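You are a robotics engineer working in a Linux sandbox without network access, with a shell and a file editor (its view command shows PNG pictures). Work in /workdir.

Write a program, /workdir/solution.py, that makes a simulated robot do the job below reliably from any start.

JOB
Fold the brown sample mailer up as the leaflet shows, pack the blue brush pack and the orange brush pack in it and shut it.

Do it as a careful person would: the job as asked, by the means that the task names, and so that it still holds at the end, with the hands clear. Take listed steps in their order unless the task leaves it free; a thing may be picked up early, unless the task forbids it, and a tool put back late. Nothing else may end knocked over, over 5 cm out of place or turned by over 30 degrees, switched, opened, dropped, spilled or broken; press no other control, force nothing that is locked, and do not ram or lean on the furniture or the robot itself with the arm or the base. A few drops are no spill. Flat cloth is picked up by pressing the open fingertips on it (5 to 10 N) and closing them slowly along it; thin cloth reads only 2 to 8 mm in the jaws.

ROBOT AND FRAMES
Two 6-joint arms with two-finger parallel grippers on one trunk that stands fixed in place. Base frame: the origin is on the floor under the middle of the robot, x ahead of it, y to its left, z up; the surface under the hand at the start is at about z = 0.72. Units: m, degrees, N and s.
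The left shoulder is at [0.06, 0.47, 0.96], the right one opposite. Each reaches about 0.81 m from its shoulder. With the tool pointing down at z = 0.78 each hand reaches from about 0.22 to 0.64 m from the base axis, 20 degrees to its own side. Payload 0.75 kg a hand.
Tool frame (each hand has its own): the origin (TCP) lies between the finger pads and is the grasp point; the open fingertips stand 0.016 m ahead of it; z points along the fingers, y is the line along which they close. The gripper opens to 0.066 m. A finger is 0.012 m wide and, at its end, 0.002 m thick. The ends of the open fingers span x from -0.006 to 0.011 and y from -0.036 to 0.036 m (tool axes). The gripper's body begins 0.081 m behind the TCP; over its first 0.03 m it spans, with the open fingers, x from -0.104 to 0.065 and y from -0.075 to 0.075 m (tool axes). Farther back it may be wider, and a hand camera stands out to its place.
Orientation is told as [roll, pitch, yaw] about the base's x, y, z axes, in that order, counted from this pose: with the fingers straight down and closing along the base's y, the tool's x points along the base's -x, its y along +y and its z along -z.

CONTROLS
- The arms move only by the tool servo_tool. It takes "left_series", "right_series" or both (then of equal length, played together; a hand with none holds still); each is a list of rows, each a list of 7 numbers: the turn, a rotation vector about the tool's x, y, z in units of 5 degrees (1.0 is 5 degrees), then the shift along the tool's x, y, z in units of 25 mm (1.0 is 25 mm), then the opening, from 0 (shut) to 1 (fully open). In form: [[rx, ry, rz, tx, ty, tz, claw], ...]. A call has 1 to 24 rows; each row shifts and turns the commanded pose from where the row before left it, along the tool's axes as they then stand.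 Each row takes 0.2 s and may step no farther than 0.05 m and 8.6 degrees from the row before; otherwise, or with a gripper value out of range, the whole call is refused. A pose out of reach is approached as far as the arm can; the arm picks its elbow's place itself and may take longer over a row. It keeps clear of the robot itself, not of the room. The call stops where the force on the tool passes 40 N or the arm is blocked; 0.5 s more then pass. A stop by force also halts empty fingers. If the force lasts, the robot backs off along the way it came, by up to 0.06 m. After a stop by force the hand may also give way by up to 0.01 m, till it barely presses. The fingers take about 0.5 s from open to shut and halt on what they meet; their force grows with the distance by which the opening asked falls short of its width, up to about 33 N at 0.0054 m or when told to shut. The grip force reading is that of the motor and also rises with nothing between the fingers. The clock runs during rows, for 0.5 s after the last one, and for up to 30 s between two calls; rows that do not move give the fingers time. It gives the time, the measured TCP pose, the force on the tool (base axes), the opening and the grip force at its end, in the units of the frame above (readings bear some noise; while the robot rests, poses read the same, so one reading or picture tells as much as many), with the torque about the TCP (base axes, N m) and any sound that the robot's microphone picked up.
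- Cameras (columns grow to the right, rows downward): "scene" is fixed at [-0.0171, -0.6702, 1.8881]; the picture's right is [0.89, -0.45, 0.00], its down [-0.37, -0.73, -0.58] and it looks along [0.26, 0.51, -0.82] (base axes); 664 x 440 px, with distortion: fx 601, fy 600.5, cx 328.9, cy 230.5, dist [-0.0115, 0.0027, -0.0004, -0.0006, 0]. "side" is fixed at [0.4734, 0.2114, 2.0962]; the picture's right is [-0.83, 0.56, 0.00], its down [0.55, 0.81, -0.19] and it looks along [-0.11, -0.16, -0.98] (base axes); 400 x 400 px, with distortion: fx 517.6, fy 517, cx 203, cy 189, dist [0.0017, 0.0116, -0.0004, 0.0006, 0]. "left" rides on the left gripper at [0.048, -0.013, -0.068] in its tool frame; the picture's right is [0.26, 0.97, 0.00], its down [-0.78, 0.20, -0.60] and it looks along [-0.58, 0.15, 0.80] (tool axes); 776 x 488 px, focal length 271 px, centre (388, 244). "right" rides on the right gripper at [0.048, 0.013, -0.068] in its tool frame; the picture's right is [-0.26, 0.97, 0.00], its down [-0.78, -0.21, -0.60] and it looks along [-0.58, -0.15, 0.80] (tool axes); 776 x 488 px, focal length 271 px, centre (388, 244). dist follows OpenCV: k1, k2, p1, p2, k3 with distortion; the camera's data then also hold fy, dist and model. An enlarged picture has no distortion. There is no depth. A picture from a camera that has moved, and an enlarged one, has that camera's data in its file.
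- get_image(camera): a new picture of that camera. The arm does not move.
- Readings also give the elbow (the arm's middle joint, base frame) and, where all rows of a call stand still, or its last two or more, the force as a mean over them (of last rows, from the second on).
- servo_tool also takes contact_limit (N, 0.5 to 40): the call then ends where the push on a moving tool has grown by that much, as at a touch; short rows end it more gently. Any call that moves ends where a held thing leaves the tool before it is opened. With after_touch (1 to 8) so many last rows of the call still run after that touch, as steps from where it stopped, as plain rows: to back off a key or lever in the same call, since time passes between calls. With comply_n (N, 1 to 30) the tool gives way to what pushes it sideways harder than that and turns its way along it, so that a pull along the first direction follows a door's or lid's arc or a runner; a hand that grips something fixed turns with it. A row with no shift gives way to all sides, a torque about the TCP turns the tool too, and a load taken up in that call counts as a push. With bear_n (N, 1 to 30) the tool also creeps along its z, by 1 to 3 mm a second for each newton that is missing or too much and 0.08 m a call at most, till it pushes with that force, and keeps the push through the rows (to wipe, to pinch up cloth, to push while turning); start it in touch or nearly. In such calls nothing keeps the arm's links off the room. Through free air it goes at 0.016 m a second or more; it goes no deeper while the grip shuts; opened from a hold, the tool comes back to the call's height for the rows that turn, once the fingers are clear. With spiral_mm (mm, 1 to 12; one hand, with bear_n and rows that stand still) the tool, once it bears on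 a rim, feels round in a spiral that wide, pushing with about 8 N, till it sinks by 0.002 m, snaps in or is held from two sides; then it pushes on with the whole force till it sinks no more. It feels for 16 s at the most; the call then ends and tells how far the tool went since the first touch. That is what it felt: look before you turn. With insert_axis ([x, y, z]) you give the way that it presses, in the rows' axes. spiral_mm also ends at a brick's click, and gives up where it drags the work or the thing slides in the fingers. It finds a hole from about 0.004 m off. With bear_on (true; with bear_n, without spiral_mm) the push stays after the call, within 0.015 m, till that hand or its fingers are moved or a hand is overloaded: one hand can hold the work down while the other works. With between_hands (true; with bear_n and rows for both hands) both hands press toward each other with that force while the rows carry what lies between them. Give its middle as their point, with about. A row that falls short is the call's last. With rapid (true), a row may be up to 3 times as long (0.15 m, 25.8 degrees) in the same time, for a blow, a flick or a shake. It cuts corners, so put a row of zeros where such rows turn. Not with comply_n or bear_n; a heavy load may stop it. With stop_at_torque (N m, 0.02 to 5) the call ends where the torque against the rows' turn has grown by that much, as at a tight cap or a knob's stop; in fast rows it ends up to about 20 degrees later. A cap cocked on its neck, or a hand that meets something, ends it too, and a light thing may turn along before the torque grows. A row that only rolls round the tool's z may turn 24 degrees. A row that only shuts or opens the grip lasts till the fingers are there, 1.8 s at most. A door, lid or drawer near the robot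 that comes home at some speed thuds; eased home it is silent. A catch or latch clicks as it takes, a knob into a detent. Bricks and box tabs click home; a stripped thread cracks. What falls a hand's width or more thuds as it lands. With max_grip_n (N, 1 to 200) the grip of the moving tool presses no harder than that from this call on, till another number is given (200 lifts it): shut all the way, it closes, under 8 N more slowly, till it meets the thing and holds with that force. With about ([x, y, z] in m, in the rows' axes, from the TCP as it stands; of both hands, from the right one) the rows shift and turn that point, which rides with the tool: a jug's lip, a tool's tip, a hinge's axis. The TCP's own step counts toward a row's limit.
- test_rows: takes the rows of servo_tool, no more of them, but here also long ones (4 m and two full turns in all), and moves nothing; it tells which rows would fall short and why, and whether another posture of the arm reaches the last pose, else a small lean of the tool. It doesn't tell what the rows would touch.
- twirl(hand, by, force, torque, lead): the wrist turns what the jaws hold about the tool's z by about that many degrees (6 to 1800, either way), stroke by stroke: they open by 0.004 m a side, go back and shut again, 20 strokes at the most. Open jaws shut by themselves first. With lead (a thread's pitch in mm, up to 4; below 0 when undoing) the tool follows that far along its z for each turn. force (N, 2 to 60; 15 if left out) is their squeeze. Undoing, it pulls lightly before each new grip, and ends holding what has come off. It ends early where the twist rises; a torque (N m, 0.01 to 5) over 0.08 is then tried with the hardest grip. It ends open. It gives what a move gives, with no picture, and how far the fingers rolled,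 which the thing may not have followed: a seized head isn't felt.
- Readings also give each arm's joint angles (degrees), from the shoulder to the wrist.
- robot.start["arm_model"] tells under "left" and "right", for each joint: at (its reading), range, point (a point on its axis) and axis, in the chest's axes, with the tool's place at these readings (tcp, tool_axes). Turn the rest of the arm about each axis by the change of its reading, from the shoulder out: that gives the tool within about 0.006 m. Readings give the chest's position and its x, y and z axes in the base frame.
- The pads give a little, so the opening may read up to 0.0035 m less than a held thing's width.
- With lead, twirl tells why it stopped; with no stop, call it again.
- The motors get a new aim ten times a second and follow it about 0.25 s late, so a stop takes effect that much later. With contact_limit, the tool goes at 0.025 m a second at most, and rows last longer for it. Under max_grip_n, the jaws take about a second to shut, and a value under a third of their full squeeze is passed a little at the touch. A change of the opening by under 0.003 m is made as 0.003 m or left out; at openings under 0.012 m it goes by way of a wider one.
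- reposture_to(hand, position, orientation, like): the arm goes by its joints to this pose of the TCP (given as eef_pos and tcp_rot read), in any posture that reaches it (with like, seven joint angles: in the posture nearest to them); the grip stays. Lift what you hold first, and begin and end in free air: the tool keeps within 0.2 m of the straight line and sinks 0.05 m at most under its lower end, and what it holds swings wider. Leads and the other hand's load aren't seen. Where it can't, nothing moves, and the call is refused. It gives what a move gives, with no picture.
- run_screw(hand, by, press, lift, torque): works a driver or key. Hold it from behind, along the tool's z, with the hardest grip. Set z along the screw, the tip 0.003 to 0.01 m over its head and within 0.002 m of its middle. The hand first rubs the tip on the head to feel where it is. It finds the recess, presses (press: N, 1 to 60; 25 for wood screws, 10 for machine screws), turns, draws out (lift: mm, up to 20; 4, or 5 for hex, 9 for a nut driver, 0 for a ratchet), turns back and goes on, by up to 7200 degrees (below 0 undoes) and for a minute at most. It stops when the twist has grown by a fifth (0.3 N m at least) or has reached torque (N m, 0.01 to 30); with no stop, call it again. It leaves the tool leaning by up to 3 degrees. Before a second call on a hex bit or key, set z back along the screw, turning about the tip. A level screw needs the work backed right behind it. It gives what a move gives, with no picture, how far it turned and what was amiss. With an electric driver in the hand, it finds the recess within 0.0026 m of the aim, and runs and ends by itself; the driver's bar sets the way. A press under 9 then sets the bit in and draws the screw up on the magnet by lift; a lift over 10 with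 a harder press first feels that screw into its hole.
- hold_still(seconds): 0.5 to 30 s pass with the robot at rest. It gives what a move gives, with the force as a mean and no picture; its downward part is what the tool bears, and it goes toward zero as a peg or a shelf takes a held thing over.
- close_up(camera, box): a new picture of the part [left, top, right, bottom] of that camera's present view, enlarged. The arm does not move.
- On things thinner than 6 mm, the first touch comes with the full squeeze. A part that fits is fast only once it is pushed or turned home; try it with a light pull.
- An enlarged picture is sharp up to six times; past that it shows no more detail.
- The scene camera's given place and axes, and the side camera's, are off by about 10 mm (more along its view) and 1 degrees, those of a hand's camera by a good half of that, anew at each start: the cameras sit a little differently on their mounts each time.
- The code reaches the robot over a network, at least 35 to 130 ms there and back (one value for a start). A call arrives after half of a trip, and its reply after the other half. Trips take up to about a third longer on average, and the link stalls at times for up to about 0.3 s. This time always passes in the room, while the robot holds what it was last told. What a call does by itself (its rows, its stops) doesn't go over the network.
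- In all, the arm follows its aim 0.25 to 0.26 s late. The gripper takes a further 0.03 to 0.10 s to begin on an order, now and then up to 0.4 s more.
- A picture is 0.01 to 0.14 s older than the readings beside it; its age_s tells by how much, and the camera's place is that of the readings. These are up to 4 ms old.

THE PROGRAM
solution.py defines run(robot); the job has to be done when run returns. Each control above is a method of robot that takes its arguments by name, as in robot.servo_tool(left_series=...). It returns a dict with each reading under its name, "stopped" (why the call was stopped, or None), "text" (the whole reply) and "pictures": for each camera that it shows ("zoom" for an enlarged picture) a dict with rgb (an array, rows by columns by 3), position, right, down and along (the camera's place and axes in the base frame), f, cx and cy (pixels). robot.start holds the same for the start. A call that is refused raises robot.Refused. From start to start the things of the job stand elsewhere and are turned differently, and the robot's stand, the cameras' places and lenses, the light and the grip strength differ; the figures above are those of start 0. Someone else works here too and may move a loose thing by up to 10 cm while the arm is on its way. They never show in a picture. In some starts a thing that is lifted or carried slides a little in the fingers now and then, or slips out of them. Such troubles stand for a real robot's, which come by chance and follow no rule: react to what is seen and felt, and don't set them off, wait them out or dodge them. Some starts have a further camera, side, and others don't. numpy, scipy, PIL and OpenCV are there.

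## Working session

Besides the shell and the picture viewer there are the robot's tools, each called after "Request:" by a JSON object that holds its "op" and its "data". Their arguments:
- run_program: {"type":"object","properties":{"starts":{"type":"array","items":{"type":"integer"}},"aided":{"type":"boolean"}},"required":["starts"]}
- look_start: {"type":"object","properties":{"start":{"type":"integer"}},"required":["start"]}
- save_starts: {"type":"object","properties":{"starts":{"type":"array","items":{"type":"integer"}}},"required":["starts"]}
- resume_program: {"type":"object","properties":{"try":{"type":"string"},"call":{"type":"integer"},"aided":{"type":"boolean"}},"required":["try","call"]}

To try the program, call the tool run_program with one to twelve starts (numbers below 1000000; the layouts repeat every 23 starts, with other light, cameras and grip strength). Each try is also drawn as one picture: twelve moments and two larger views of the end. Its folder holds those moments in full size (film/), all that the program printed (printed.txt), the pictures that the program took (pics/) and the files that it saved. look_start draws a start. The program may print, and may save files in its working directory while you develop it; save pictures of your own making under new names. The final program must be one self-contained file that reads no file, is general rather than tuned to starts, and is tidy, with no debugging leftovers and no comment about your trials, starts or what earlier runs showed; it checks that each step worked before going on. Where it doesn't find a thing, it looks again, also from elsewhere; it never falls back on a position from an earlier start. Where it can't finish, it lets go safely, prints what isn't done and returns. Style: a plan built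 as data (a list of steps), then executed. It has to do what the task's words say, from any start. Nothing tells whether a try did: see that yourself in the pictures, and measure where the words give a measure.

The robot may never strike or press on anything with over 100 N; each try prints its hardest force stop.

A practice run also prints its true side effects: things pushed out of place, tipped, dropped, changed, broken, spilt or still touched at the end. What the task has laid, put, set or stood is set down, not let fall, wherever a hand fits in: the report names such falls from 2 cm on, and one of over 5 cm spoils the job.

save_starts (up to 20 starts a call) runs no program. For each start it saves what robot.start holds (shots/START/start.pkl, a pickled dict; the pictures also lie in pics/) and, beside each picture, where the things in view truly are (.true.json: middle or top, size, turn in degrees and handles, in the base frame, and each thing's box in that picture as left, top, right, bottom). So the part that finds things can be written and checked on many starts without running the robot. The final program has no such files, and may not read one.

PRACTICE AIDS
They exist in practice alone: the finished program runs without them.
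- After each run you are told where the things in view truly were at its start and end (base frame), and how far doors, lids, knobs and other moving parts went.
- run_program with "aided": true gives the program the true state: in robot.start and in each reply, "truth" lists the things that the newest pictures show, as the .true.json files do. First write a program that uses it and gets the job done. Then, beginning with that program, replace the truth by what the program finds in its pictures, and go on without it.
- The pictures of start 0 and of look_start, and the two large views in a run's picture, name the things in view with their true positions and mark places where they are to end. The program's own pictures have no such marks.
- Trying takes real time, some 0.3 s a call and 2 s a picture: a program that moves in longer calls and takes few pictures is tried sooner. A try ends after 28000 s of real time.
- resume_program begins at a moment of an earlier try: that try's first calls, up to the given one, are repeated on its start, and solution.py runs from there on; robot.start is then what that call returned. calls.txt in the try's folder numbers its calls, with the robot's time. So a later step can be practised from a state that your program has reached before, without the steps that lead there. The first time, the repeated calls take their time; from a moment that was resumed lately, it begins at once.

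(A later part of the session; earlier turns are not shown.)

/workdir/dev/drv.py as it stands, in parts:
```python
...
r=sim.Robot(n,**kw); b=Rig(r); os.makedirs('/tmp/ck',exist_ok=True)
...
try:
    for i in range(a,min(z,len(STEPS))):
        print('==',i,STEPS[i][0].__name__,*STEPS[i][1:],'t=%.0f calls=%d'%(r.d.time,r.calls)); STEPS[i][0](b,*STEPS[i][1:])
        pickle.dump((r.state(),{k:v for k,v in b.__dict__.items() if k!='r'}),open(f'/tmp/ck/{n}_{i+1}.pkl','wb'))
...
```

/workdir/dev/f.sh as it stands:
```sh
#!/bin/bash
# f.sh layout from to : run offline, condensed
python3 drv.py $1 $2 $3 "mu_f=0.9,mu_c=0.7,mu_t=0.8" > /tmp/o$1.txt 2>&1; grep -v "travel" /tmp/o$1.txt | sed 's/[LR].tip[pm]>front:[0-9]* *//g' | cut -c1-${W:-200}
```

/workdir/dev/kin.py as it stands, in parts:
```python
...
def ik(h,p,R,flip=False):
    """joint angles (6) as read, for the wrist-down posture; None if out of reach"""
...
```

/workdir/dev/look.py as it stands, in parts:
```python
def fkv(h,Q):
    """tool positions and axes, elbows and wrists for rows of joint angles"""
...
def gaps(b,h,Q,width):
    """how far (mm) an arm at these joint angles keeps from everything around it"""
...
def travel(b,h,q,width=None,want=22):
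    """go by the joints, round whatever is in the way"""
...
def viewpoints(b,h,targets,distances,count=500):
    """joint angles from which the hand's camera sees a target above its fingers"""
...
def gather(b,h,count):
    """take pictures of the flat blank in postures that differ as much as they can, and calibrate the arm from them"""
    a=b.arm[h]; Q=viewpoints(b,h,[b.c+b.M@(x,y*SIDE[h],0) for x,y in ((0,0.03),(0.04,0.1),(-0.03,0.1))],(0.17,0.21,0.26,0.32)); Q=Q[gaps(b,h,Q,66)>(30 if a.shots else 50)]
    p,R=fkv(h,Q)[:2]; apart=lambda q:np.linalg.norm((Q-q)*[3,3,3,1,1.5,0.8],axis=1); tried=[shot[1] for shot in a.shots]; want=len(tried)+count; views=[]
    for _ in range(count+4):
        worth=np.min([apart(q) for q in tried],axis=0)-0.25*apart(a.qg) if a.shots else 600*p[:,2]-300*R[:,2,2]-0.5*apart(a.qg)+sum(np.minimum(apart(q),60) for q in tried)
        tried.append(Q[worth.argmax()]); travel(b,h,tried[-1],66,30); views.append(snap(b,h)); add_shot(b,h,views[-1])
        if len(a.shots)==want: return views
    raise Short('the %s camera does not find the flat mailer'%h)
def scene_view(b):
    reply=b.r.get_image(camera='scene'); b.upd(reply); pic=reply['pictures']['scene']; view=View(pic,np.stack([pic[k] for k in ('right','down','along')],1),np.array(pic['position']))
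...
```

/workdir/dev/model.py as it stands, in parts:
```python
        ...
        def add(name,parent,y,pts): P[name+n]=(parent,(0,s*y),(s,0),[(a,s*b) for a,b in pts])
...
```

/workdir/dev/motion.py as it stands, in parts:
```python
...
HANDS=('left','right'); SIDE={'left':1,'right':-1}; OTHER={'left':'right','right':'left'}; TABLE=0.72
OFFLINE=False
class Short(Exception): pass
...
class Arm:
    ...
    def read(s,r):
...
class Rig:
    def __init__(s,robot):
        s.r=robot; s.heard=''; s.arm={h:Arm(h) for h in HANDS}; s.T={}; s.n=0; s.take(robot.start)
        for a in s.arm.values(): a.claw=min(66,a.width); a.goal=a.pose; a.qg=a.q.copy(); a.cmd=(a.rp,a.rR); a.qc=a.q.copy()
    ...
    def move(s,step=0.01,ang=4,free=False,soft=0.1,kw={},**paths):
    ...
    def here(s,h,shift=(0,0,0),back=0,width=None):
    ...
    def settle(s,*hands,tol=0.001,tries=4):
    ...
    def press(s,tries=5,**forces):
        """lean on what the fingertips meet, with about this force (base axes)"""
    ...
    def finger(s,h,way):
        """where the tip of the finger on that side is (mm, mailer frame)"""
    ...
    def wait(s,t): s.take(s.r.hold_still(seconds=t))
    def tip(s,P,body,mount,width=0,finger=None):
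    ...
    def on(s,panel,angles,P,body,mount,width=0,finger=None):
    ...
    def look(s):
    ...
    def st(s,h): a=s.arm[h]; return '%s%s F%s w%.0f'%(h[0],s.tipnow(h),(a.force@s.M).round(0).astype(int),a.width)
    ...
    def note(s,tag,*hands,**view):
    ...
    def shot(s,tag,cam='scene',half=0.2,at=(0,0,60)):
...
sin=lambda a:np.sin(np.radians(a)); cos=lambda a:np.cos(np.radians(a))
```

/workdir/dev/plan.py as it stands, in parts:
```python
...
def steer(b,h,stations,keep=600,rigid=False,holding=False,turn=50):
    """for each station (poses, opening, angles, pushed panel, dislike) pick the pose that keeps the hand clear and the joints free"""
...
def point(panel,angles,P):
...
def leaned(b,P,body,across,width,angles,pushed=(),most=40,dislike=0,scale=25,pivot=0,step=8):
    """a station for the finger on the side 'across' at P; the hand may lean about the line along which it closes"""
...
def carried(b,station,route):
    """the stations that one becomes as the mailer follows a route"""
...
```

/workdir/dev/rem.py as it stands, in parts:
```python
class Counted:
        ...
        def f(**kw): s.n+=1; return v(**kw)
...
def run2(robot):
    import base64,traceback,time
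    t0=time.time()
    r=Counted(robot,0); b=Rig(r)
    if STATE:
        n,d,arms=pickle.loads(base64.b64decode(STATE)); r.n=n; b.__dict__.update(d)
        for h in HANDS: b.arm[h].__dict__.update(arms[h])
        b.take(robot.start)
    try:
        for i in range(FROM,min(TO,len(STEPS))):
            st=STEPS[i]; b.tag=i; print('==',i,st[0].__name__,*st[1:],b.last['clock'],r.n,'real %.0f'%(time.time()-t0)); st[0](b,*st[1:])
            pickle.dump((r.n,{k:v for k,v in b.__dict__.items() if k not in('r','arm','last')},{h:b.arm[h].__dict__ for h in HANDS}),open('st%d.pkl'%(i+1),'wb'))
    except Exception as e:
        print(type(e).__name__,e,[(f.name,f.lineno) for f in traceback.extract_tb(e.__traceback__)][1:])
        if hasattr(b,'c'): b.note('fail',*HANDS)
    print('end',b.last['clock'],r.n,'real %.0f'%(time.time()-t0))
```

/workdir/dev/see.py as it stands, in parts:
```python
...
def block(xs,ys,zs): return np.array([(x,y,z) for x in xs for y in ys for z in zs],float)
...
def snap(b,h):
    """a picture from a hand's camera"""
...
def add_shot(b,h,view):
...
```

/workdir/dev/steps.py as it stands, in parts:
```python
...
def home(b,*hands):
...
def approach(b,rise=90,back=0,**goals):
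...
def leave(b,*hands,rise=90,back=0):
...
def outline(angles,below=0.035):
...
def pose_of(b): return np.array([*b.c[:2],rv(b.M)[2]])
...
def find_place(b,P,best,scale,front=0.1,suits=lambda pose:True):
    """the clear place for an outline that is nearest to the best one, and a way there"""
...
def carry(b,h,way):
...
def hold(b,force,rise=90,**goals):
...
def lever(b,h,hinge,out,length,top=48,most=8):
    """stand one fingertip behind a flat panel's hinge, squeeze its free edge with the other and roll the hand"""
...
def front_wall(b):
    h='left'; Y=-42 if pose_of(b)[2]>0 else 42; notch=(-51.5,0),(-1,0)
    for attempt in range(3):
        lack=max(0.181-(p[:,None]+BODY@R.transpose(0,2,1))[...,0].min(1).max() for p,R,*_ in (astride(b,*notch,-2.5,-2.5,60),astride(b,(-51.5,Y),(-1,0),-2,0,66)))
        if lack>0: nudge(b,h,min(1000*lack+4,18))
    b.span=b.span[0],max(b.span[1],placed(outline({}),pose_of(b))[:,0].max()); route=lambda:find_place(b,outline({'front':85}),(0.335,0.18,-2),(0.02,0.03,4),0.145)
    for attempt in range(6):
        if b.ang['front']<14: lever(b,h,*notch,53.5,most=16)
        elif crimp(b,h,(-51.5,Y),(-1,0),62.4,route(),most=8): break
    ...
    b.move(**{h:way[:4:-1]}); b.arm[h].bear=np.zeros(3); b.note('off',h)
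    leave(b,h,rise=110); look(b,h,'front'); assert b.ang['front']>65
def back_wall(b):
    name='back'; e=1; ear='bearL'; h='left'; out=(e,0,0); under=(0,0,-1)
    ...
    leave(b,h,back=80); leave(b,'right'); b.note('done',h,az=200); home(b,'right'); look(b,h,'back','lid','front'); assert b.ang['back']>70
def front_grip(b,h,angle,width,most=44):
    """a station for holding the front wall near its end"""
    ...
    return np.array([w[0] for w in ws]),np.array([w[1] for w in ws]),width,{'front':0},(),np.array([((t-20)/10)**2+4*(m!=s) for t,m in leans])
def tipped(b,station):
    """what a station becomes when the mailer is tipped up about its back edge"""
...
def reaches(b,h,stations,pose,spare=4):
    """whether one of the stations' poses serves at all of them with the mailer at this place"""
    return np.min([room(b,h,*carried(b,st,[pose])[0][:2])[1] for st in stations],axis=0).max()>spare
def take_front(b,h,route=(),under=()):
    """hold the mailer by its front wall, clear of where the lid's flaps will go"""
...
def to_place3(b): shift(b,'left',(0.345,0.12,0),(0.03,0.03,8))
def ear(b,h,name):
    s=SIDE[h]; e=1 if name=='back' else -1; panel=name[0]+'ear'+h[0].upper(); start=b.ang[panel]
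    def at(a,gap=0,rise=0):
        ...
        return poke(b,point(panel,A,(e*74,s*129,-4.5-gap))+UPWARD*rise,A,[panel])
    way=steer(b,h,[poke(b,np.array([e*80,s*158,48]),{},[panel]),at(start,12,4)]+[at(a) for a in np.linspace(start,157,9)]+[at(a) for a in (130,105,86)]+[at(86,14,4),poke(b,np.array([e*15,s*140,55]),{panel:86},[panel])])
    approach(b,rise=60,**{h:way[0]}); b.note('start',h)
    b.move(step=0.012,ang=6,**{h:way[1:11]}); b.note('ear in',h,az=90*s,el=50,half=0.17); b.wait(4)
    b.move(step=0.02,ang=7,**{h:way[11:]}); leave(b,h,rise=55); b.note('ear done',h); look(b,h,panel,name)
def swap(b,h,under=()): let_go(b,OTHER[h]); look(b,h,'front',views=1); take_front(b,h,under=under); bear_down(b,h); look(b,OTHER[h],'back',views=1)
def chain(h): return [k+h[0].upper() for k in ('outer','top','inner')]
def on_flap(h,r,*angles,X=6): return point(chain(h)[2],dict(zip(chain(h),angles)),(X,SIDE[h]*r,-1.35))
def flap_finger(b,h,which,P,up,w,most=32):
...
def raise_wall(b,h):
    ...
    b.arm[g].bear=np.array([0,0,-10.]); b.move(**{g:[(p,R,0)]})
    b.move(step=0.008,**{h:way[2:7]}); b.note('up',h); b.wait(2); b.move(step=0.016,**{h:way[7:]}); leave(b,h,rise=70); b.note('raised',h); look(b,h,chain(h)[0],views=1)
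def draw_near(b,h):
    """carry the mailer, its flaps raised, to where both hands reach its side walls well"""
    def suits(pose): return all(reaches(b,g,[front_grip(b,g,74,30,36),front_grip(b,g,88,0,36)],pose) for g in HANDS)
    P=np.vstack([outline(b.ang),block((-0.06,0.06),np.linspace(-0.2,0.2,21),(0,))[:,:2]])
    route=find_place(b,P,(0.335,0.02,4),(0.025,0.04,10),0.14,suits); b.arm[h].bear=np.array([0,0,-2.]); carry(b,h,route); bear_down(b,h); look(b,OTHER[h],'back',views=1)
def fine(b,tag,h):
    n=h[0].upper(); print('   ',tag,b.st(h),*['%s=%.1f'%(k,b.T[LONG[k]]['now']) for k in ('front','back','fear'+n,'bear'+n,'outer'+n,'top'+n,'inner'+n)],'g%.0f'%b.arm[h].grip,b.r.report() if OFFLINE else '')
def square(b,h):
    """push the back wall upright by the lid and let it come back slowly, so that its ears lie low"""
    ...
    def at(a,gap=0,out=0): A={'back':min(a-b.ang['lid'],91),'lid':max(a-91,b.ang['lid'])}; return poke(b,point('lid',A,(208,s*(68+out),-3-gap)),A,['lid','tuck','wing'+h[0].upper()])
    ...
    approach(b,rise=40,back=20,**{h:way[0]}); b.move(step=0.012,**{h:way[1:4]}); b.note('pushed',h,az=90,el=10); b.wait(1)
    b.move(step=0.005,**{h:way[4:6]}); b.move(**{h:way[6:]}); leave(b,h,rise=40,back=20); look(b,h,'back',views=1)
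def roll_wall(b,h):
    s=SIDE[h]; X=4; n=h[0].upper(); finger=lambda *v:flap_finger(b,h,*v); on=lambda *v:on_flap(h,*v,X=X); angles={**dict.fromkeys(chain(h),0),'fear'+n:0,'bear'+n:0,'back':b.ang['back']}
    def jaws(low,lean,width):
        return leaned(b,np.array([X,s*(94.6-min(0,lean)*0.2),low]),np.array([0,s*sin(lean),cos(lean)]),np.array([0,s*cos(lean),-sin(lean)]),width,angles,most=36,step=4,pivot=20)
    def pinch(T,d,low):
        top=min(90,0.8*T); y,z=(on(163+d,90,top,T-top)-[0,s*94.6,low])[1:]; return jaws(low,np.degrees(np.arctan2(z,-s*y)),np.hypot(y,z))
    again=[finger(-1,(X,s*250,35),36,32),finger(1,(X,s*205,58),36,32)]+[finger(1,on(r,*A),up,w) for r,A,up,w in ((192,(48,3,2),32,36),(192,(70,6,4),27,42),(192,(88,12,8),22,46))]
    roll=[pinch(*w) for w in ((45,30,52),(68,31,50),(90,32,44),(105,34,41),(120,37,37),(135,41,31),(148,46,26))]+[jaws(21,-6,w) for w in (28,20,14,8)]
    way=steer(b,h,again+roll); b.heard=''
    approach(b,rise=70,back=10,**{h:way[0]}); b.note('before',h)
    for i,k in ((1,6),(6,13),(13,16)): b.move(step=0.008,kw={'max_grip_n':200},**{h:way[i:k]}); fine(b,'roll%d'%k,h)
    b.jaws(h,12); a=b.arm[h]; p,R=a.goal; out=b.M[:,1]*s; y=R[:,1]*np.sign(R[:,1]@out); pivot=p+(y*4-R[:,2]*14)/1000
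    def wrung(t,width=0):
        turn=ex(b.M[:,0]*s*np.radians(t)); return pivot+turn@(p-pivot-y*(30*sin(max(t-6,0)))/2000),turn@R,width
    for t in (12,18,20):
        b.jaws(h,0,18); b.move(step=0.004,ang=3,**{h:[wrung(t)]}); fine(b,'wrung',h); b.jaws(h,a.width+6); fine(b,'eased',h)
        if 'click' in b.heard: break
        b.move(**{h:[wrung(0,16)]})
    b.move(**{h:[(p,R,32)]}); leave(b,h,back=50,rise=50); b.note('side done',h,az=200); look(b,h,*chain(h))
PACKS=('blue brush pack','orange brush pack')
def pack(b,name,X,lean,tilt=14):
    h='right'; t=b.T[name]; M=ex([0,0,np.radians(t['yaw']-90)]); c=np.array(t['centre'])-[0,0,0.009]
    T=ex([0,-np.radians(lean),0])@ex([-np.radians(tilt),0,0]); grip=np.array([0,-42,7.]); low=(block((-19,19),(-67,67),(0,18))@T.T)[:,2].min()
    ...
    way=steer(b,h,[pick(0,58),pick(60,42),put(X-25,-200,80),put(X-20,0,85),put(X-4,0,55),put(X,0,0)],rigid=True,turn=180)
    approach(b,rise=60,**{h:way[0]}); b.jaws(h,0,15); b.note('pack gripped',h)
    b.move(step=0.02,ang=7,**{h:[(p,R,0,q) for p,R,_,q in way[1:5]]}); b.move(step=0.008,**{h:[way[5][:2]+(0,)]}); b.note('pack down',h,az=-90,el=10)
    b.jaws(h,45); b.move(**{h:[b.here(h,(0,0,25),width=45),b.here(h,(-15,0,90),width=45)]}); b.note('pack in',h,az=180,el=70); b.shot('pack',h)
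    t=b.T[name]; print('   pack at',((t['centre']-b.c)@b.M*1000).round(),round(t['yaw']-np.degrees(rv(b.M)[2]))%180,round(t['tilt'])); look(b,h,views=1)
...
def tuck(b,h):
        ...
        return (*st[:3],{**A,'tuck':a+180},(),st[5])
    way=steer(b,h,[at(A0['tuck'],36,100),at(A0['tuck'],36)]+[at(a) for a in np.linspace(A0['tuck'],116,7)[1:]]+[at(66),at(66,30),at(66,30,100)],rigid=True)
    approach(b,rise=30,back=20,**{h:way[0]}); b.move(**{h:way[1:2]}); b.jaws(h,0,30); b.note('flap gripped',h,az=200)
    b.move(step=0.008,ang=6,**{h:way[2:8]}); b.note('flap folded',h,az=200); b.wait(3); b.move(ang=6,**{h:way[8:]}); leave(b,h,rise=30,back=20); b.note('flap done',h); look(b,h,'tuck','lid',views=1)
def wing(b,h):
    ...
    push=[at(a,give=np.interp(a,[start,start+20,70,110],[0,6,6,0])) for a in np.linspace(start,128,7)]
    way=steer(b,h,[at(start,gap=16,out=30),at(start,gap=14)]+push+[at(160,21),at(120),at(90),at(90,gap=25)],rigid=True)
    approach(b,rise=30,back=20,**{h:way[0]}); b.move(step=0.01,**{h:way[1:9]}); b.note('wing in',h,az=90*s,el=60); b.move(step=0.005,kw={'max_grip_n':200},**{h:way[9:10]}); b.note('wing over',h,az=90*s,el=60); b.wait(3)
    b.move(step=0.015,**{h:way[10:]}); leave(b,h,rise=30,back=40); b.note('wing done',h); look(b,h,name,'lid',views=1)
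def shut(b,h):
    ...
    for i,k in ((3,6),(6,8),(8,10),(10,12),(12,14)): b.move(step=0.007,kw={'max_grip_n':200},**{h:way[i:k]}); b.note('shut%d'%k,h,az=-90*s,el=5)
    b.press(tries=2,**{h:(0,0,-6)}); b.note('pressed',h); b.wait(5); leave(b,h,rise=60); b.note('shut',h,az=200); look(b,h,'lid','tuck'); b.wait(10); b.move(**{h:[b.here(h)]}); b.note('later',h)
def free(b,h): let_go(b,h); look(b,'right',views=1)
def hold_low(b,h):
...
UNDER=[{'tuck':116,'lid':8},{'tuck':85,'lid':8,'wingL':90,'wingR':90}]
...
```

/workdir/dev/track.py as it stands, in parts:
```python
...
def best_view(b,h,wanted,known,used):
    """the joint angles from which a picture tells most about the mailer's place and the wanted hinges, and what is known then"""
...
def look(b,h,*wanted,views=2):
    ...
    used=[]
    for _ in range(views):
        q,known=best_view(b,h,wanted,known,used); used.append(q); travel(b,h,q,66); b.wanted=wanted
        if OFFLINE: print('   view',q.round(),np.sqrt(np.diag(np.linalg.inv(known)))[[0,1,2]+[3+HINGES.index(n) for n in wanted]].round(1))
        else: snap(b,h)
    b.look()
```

View /workdir/pics/m.png

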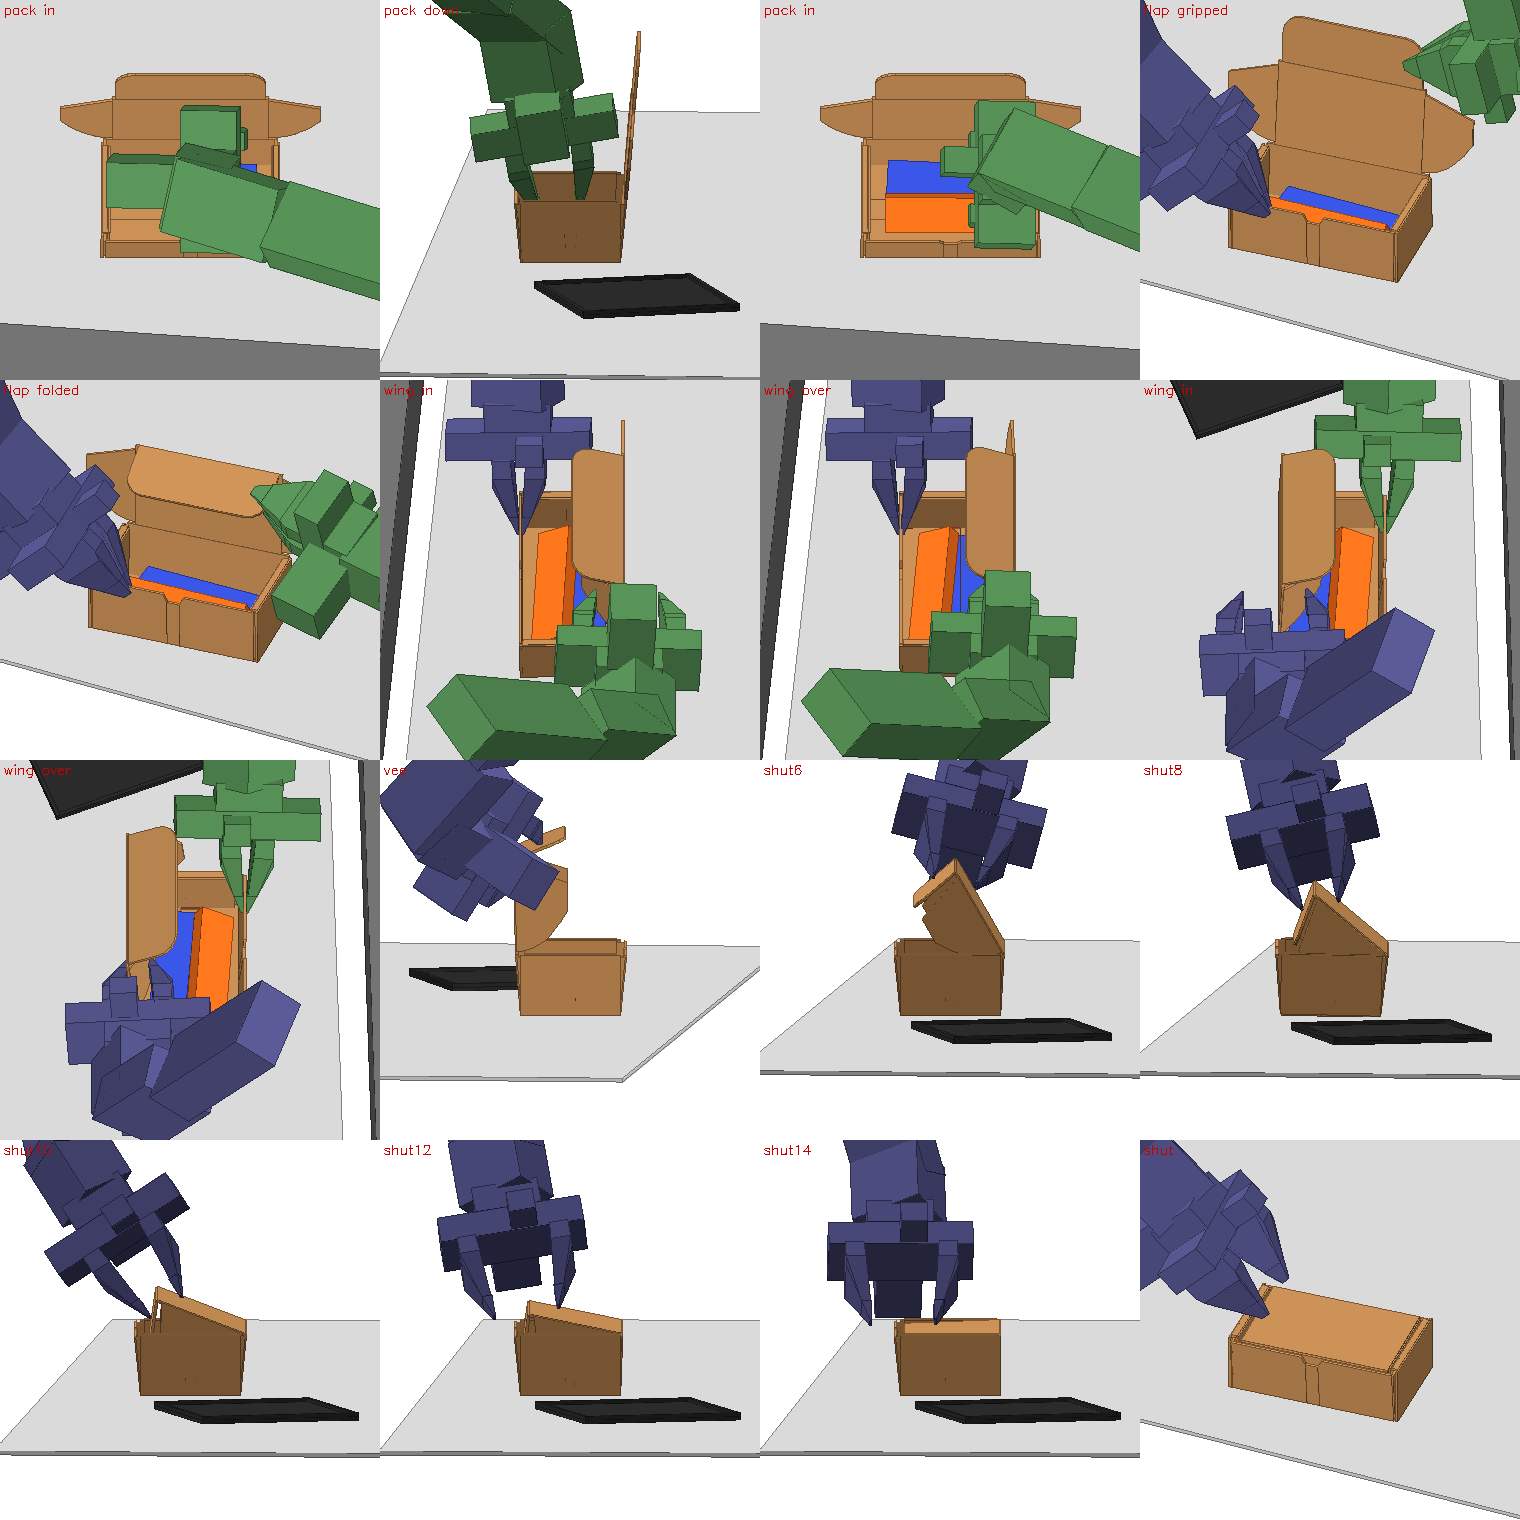

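```bash
cd /workdir/dev; python3 - <<'E'
s=open('steps.py').read()
# ---- back wall in three steps
a=s.index('def back_wall(b):'); z=s.index('def front_grip(')
s=s[:a]+'''def pin(b):
    """pin the flat blank to the table with the right hand"""
    hold(b,12,right=b.tip((20,-203,9),(0.2,-0.55,0.8),(0,1,0))+(np.array([50,40,90,0,60,0]),))
def lift_ear(b): h='left'; lever(b,h,(80,90),(0,1),48,44); leave(b,h,rise=100); look(b,h,'bearL',views=1)
def raise_back(b):
    h='left'; out=(1,0,0); fork=lambda a,d,z,up,w=66:b.on('bearL',{'bearL':a},(97,90+d,z),(sin(15),cos(15)*cos(up),cos(15)*sin(up)),out,w,(0,0,-1))
    w=fork(15,68,-9,28); approach(b,**{h:w+(ik(h,*w[:2],True),)}); b.settle(h); b.note('before',h)
    b.move(step=0.006,**{h:[fork(18,36,-6,26),fork(32,34,-3,14),fork(46,30,-1.5,0),fork(46,16,-1.5,0),fork(46,16,-1.5,0,14)]})
    b.jaws(h,0,28); b.note('ear gripped',h); b.arm[h].bear=np.array([0,0,-2.])
    roll=lambda th:b.on('bearL',{'back':th,'bearL':np.interp(th,[0,45,85],[46,33,0])},(97,106,0),(sin(15),cos(15),0),out)
    if b.arm[h].width>1.2: b.move(**{h:[roll(th) for th in np.linspace(0,104,15)[1:]]}); b.note('roll',h); b.wait(2); b.move(**{h:[roll(th) for th in (90,80,70,60)]}); b.ang.update(back=52,bearL=12)
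    b.arm[h].bear=np.zeros(3); b.jaws(h,40); b.note('rest',h); leave(b,h,back=40,rise=60); look(b,h,'back','bearL',views=1)
def press_back(b):
    h='left'; out=(1,0,0); under=(0,0,-1); deep=lambda th,y=81,w=0:b.on('back',{'back':th},(105,y,0),(sin(25),cos(25),0),out,w)
    th=b.ang['back']; w=deep(th,150,44); approach(b,rise=40,**{h:w+(ik(h,*w[:2],True),)}); b.move(**{h:[deep(th,81,44)]}); b.jaws(h,0,28); b.note('wall gripped',h); b.arm[h].bear=np.array([0,0,-2.])
    b.move(**{h:[deep(t) for t in np.linspace(th,120,9)[1:]]}); b.note('roll',h,az=90,el=30)
    def push(th,r,u):
        lag=u*(th-112); n=np.array([-sin(lag),0,-cos(lag)]); rad=np.array([cos(lag),0,-sin(lag)])
        return b.on('back',{'back':th},(51.5+r,81,-1.35),rad*sin(25+5*u)+np.array([0,cos(25),0])+n*0.15*u,rad,3+u*47,under)
    b.move(step=0.003,**{h:[push(122,53,0.5),push(124,52,1)]}); b.note('open',h,az=90,el=5)
    b.move(step=0.004,**{h:[push(130,49,1),push(136,47,1),push(141,46,1)]}); b.note('push',h)
    b.press(**{h:b.M@[-4,0,-11]}); b.note('pressed',h,az=90,el=5); b.wait(4); b.arm[h].bear=np.zeros(3)
    back=lambda th:b.on('back',{'back':th},(98,81,-1.35),(sin(25),cos(25),-0.1),out,50,under)
    b.arm[h].claw=55; b.move(**{h:[w[:2]+(55,) for w in (push(126,46,1),back(112),back(100),back(88),back(75))]}); b.note('off',h)
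    leave(b,h,back=80); b.ang.update(back=80,bearL=6); look(b,h,'back','lid','front')
'''+s[z:]
s=s.replace("; assert b.ang['front']>65","").replace("leave(b,h,rise=110); look","leave(b,h,rise=110); b.ang['front']=80; look")
a=s.index('def front_grip('); z=s.index('def tipped(')
s=s[:a]+'''def front_grip(b,h,angle,width):
    """a station for holding the front wall near its end"""
    s=SIDE[h]; leans=[(t,m) for t in range(4,37,8) for m in (s,-s)]; a=max(angle,84)
    ws=[b.tip(point('front',{'front':angle},(-95.5-0.45*max(t-20,0),s*(56-0.25*max(t-20,0)),0)),(-cos(t)*cos(a),s*sin(t),cos(t)*sin(a)),(0,m,0),width) for t,m in leans]
    return np.array([w[0] for w in ws]),np.array([w[1] for w in ws]),width,{'front':0},(),np.array([((t-20)/10)**2+4*(m!=s) for t,m in leans])
'''+s[z:]
a=s.index('def take_front('); z=s.index('def ear(')
s=s[:a]+'''UNDER=[{'tuck':112,'lid':5},{'tuck':70,'lid':6,'wingL':90,'wingR':90}]
def take_front(b,h,route=()):
    """hold the mailer by its front wall, clear of where it and the lid's flaps will go"""
    grip=front_grip(b,h,88,0); end=route[-1] if route else pose_of(b)
    later=[(*grip[:3],{'front':0,**A},(),0) for A in UNDER] if len(b.latched)==2 else carried(b,grip,route[2::3])+carried(b,tipped(b,grip),[end])
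    way=steer(b,h,[front_grip(b,h,b.ang['front'],30),grip]+later,rigid=True)
    approach(b,rise=60,back=30,**{h:way[0]}); b.jaws(h,0); b.note('front gripped',h)
    if not 1<b.arm[h].width<7: raise Short('the front wall is not in the jaws')
    b.arm[h].bear=np.array([0,0,-2.]); b.move(**{h:way[1:2]}); b.ang['front']=88; b.holder=h
def bear_down(b,h,force=10): b.arm[h].bear=np.array([0,0,-force]); b.move(**{h:[b.here(h)]})
def let_go(b):
    h='right' if b.holder=='pin' else b.holder; b.arm[h].bear=np.zeros(3)
    if b.holder=='pin': leave(b,h)
    else: b.move(**{h:[b.here(h,width=30)]}); leave(b,h,back=40,rise=80); b.ang['front']=84
    home(b,h); b.holder=None
def hold_by(b,holder):
    """change over to this way of holding the mailer"""
    if b.holder==holder: return
    if b.holder: let_go(b)
    if holder=='pin': pin(b); b.holder=holder
    elif holder:
        home(b,OTHER[holder]); look(b,holder,'front',views=1); take_front(b,holder); bear_down(b,holder); look(b,OTHER[holder],'back',views=1)
def both_reach(b):
    grips={g:[front_grip(b,g,74,30),front_grip(b,g,88,0)] for g in HANDS}
    return lambda pose:all(reaches(b,g,v+[tipped(b,v[1])],pose) for g,v in grips.items())
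def bring_near(b):
    h='left'; route=find_place(b,outline(b.ang),(0.345,0.12,0),(0.03,0.03,8),0.14,both_reach(b)); take_front(b,h,route); carry(b,h,route); bear_down(b,h); look(b,OTHER[h],'back','bearR',views=1)
'''+s[z:]
a=s.index('def swap('); z=s.index('def chain(')
s=s[:a]+s[z:]
s=s.replace("np.linspace(start,157,9)","np.linspace(start,157+5*b.attempt,9)").replace("b.note('ear done',h); look","b.note('ear done',h); b.ang[panel]=90; look")
s=s.replace("b.note('raised',h); look","b.note('raised',h); b.ang[chain(h)[0]]=48; look")
a=s.index('def draw_near('); z=s.index('def fine(')
s=s[:a]+'''def draw_near(b,h):
    """carry the mailer, its flaps raised, to where both hands reach its side walls well"""
    P=np.vstack([outline(b.ang),block((-0.06,0.06),np.linspace(-0.2,0.1,16),(0,))[:,:2]])
    route=find_place(b,P,(0.335,0.02,4),(0.025,0.04,10),0.14,both_reach(b)); b.arm[h].bear=np.array([0,0,-2.]); carry(b,h,route); bear_down(b,h); look(b,OTHER[h],'back',views=1)
'''+s[z:]
s=s.replace("b.move(**{h:way[6:]}); leave(b,h,rise=40,back=20); look","b.move(**{h:way[6:]}); leave(b,h,rise=40,back=20); b.ang['back']=84; look")
a=s.index('def roll_wall('); z=s.index("    b.jaws(h,12); a=b.arm[h]")
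s=s[:a]+'''def roll_wall(b,h):
    s=SIDE[h]; X=4; n=h[0].upper(); finger=lambda *v:flap_finger(b,h,*v); on=lambda *v:on_flap(h,*v,X=X); outer,top,inner=[b.ang[k] for k in chain(h)]
    if b.ang['back']<83 or b.attempt or not b.latched: square(b,h)
    angles={**dict.fromkeys(chain(h),0),'fear'+n:0,'bear'+n:0}
    def jaws(low,lean,width,outer=90):
        P=point(chain(h)[0],{chain(h)[0]:outer},(X,s*(92+low),-1.35+min(0,lean)*0.2)); lean+=90-outer
        return leaned(b,P,np.array([0,s*sin(lean),cos(lean)]),np.array([0,s*cos(lean),-sin(lean)]),width,angles,most=36,step=4,pivot=20)
    def pinch(T,d,low,outer=90,slack=0):
        top=min(90,0.8*T); y,z=(on(163+d,90,top,T-top)-[0,s*94.6,low])[1:]; return jaws(low,np.degrees(np.arctan2(z,-s*y)),np.hypot(y,z)+slack,outer)
    if top+inner<60:
        enter=[finger(-1,(X,s*250,35),36,32),finger(1,(X,s*205,58),36,32)]+[finger(1,on(r,*A),up,w) for r,A,up,w in ((192,(48,3,2),32,36),(192,(70,6,4),27,42),(192,(88,12,8),22,46))]
        enter+=[pinch(*w) for w in ((45,30,52),(68,31,50),(90,32,44))]
    else: enter=[pinch(105,34,41,a,slack) for a,slack in ((outer-12,26),(outer,16),(72,8))]
    roll=[pinch(*w) for w in ((105,34,41),(120,37,37),(135,41,31),(148,46,26))]+[jaws(21,-6,w) for w in (28,20,14,8)]
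    way=steer(b,h,enter+roll); b.heard=''
    approach(b,rise=70 if top+inner<60 else 30,back=10 if top+inner<60 else 40,**{h:way[0]}); b.note('before',h)
    for part in (way[1:-8],way[-8:-3],way[-3:]): b.move(step=0.008,kw={'max_grip_n':200},**{h:part}); fine(b,'roll',h)
'''+s[z:]
s=s.replace("b.note('side done',h,az=200); look(b,h,*chain(h))","""b.note('side done',h,az=200)
    b.ang.update(zip(chain(h),(90,84,96) if 'click' in b.heard else (52,41,68))); look(b,h,*chain(h))
    if b.ang[chain(h)[0]]>82 and b.ang['top'+n]+b.ang['inner'+n]>160: b.latched.add(h)""")
s=s.replace("h='right'; t=b.T[name]; M=","h='right'; find_pack(b,name); t=b.T[name]; M=").replace("c=np.array(t['centre'])-[0,0,0.009]","c=np.array(t['centre'])-[0,0,0.009]+getattr(b,'gauge',np.zeros(3))*[1,1,0]")
s=s.replace("def pack(b,name,X,lean,tilt=14):",'''def find_pack(b,name):
    if OFFLINE: return
    scene_view(b); h='right'; Q=viewpoints(b,h,[np.array(b.T[name]['centre'])],(0.2,0.24,0.28)); Q=Q[gaps(b,h,Q,66)>40]; R=fkv(h,Q)[1]
    travel(b,h,Q[np.argmin(np.abs((Q-b.arm[h].qg)*[2,2,2,1,1,1]).max(1)+300*R[:,2,2])],66); b.wanted=(name,); snap(b,h)
def packed(b,name): X,Y,z=(b.T[name]['centre']-b.c)@b.M*1000; return abs(X)<45 and abs(Y)<40
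def pack(b,name,X,lean,tilt=15):''')
s=s.replace("b.note('pack in',h,az=180,el=70); b.shot('pack',h)","b.note('pack in',h,az=180,el=70); b.wanted=(name,); OFFLINE or snap(b,h)")
s=s.replace("b.jaws(h,0,15); b.note('pack gripped',h)","b.jaws(h,0,15); b.note('pack gripped',h); OFFLINE or snap(b,h)")
s=s.replace("np.linspace(A0['tuck'],116,7)","np.linspace(A0['tuck'],112,7)").replace("b.note('flap done',h); look","b.note('flap done',h); b.ang['tuck']=65; look").replace("b.note('wing done',h); look","b.note('wing done',h); b.ang[name]=92; look")
s=s.replace("[at(160,21),at(120)","[at(160,19.5-2*b.attempt),at(120)")
s=s.replace("b.note('shut',h,az=200); look(b,h,'lid','tuck'); b.wait(10); b.move(**{h:[b.here(h)]}); b.note('later',h)","b.note('shut',h,az=200); b.ang.update(lid=90,tuck=90); look(b,h,'lid','tuck'); b.note('later',h)")
s=s[:s.index('def free(b,h)')]+'''def back_off(b):
    """open both hands, lift them clear and look again"""
    for h in HANDS:
        a=b.arm[h]; a.goal=a.pose; a.qg=a.q.copy(); a.cmd=a.rp,a.rR; a.qc=a.q.copy(); a.bear=np.zeros(3)
    for h in sorted(HANDS,key=lambda h:h==b.holder):
        for act in (lambda:b.jaws(h,min(66,b.arm[h].width+24)),lambda:b.move(**{h:[b.here(h,back=40)]}),lambda:b.move(**{h:[b.here(h,(0,0,60))]}),lambda:home(b,h)):
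            try: act()
            except Short as why: print('   backing off:',why)
    b.holder=None
Step=namedtuple('Step','what act args holder hinges done tries',defaults=((),None,3))
def past(**angles): return lambda b:all(b.ang[k]>a for k,a in angles.items())
def side_steps(h):
    g=OTHER[h]; n=h[0].upper()
    return [Step('raise the %s outer wall'%h,raise_wall,(h,),g,chain(h),past(**{'outer'+n:32}))]+[Step('draw the mailer near',draw_near,(g,),g,())]*(h=='right')+[Step('roll the %s wall in'%h,roll_wall,(h,),g,chain(h),lambda b:h in b.latched)]
def ear_steps(h): return [Step('turn the %s %s ear in'%(h,wall),ear,(h,wall),OTHER[h],[wall[0]+'ear'+h[0].upper()],past(**{wall[0]+'ear'+h[0].upper():85})) for wall in ('back','front')]
STEPS=[Step('find the mailer',survey,(),None),Step('fold the front wall up',front_wall,(),None,['front'],past(front=70)),
 Step('lift a back ear',lift_ear,(),'pin',['bearL'],past(bearL=14)),Step('raise the back wall',raise_back,(),'pin',['back','bearL'],past(back=35)),Step('crease the back wall',press_back,(),'pin',['back'],past(back=72)),
 Step('bring the mailer near',bring_near,(),None),*ear_steps('right'),*ear_steps('left'),*side_steps('left'),*side_steps('right'),
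 *[Step('pack the '+name,pack,(name,*place),None,(),lambda b,name=name:packed(b,name)) for name,place in zip(PACKS,((22,30),(-14,10)))],
 Step('fold the tuck flap',tuck,('right',),'left',['tuck'],past(tuck=50)),Step('fold the right wing',wing,('right',),'left',['wingR'],past(wingR=86)),Step('fold the left wing',wing,('left',),'right',['wingL'],past(wingL=86)),
 Step('shut the lid',shut,('left',),None,['lid','tuck'],past(lid=82,tuck=75))]
def attempt(b,step):
    """do one step till its check is met"""
    for b.attempt in range(step.tries):
        try:
            hold_by(b,step.holder); step.act(b,*step.args)
            if step.done is None or step.done(b): return True
            print('   not yet:',step.what)
        except Short as why:
            print('   Short',why,[(f.name,f.lineno) for f in __import__('traceback').extract_tb(why.__traceback__)][1:]); b.note('stopped',*HANDS,az=200); back_off(b); look(b,'left',*step.hinges)
            if step.done and step.done(b): return True
    return False
'''
s="from collections import namedtuple\n"+s
open('steps.py','w').write(s)
s=open('motion.py').read()
s=s.replace("s.heard=''; s.arm=","s.heard=''; s.holder=None; s.latched=set(); s.arm=")
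open('motion.py','w').write(s)
s=open('drv.py').read()
s=s.replace("""print('==',i,STEPS[i][0].__name__,*STEPS[i][1:],'t=%.0f calls=%d'%(r.d.time,r.calls)); STEPS[i][0](b,*STEPS[i][1:])""","""print('==',i,STEPS[i].what,'t=%.0f calls=%d'%(r.d.time,r.calls)); assert attempt(b,STEPS[i]),'gave up'""")
open('drv.py','w').write(s)
s=open('rem.py').read()
s=s.replace("""print('==',i,st[0].__name__,*st[1:],b.last['clock'],r.n,'real %.0f'%(time.time()-t0)); st[0](b,*st[1:])""","""print('==',i,st.what,b.last['clock'],r.n,'real %.0f'%(time.time()-t0)); assert attempt(b,st),'gave up'""")
open('rem.py','w').write(s)
s=open('look.py').read()
s=s.replace("tried.append(Q[worth.argmax()]); travel(b,h,tried[-1],66,30); views.append(snap(b,h)); add_shot(b,h,views[-1])","""tried.append(Q[worth.argmax()])
        try: travel(b,h,tried[-1],66,30)
        except Short: continue
        views.append(snap(b,h)); add_shot(b,h,views[-1])""")
open('look.py','w').write(s)
s=open('track.py').read()
s=s.replace("""    for _ in range(views):
        q,known=best_view(b,h,wanted,known,used); used.append(q); travel(b,h,q,66); b.wanted=wanted
        if OFFLINE: print('   view',q.round(),np.sqrt(np.diag(np.linalg.inv(known)))[[0,1,2]+[3+HINGES.index(n) for n in wanted]].round(1))
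        else: snap(b,h)""","""    for _ in range(views+3):
        q,more=best_view(b,h,wanted,known,used); used.append(q); b.wanted=wanted
        try: travel(b,h,q,66)
        except Short as why: print('   no view',why); continue
        known=more; views-=1
        if not OFFLINE: snap(b,h)
        if not views: break""")
open('track.py','w').write(s)
E
sed -i 's/if grep -qE .^fail. .tmp.out.$n.txt; then/if grep -qE "^fail" \/tmp\/out\/$n.txt; then/' all.sh
(./f.sh 2 0 30 > /tmp/a2.txt &  ./f.sh 12 0 30 > /tmp/a12.txt; wait); for n in 12 2; do grep "^==\|Short\|not yet\|Error\|pack at\|^later\|carried\|steer [0-9][0-9][0-9]" /tmp/a$n.txt | cut -c1-150 | grep -B1 -v "^==" | grep -v "^--"; done
```

```text
== 1 fold the front wall up t=5 calls=5
carried to [ 0.335  0.18  -2.   ] l[-49 -42   3] F[1 0 1] w3  |m [2 0] 0 t0 L.tipp>floor:16 
== 5 bring the mailer near t=186 calls=93
carried to [0.345 0.12  0.   ] l[-53  57  44] F[ 4 -1  2] w3 front=88 back=77 lid=-1 |m [0 0] 0 t0 
== 13 draw the mailer near t=406 calls=195
carried to [0.34 0.07 4.  ] l[-52  54  44] F[0 0 0] w3 outerR=47 |m [ 1 -2] -0 t0 
== 15 pack the blue brush pack t=438 calls=210
   pack at [27. -1. 12.] 87 0
== 16 pack the orange brush pack t=466 calls=223
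   pack at [-13.  -4.  12.] 87 0
== 20 shut the lid t=577 calls=276
later l[-49  43 125] F[0 0 0] w66  |m [0 0] 0 t0 
== 1 fold the front wall up t=5 calls=5
   Short force [('front_wall', 94), ('lever', 67), ('jaws', 126), ('send', 82)]
   Short force [('front_wall', 94), ('lever', 67), ('jaws', 126), ('send', 82)]
carried to [ 0.335  0.24  -2.   ] l[-49  42   3] F[-1  0  0] w3  |m [3 0] -0 t0 L.tipm>floor:33 
== 5 bring the mailer near t=225 calls=120
carried to [  0.375   0.2   -26.002] l[-54  56  44] F[-1  0  1] w3 front=88 back=77 lid=-1 |m [-1  0] -0 t0 
== 13 draw the mailer near t=450 calls=223
carried to [0.345 0.19  8.001] l[-51  57  44] F[0 0 0] w3 front=87 outerR=48 |m [2 1] -0 t0 
== 14 roll the right wall in t=457 calls=226
   Short no way for the right hand [('roll_wall', 222), ('steer', 53)]
   Short no way for the right hand [('roll_wall', 222), ('steer', 53)]
   Short no way for the right hand [('roll_wall', 222), ('steer', 53)]
AssertionError: gave up
```

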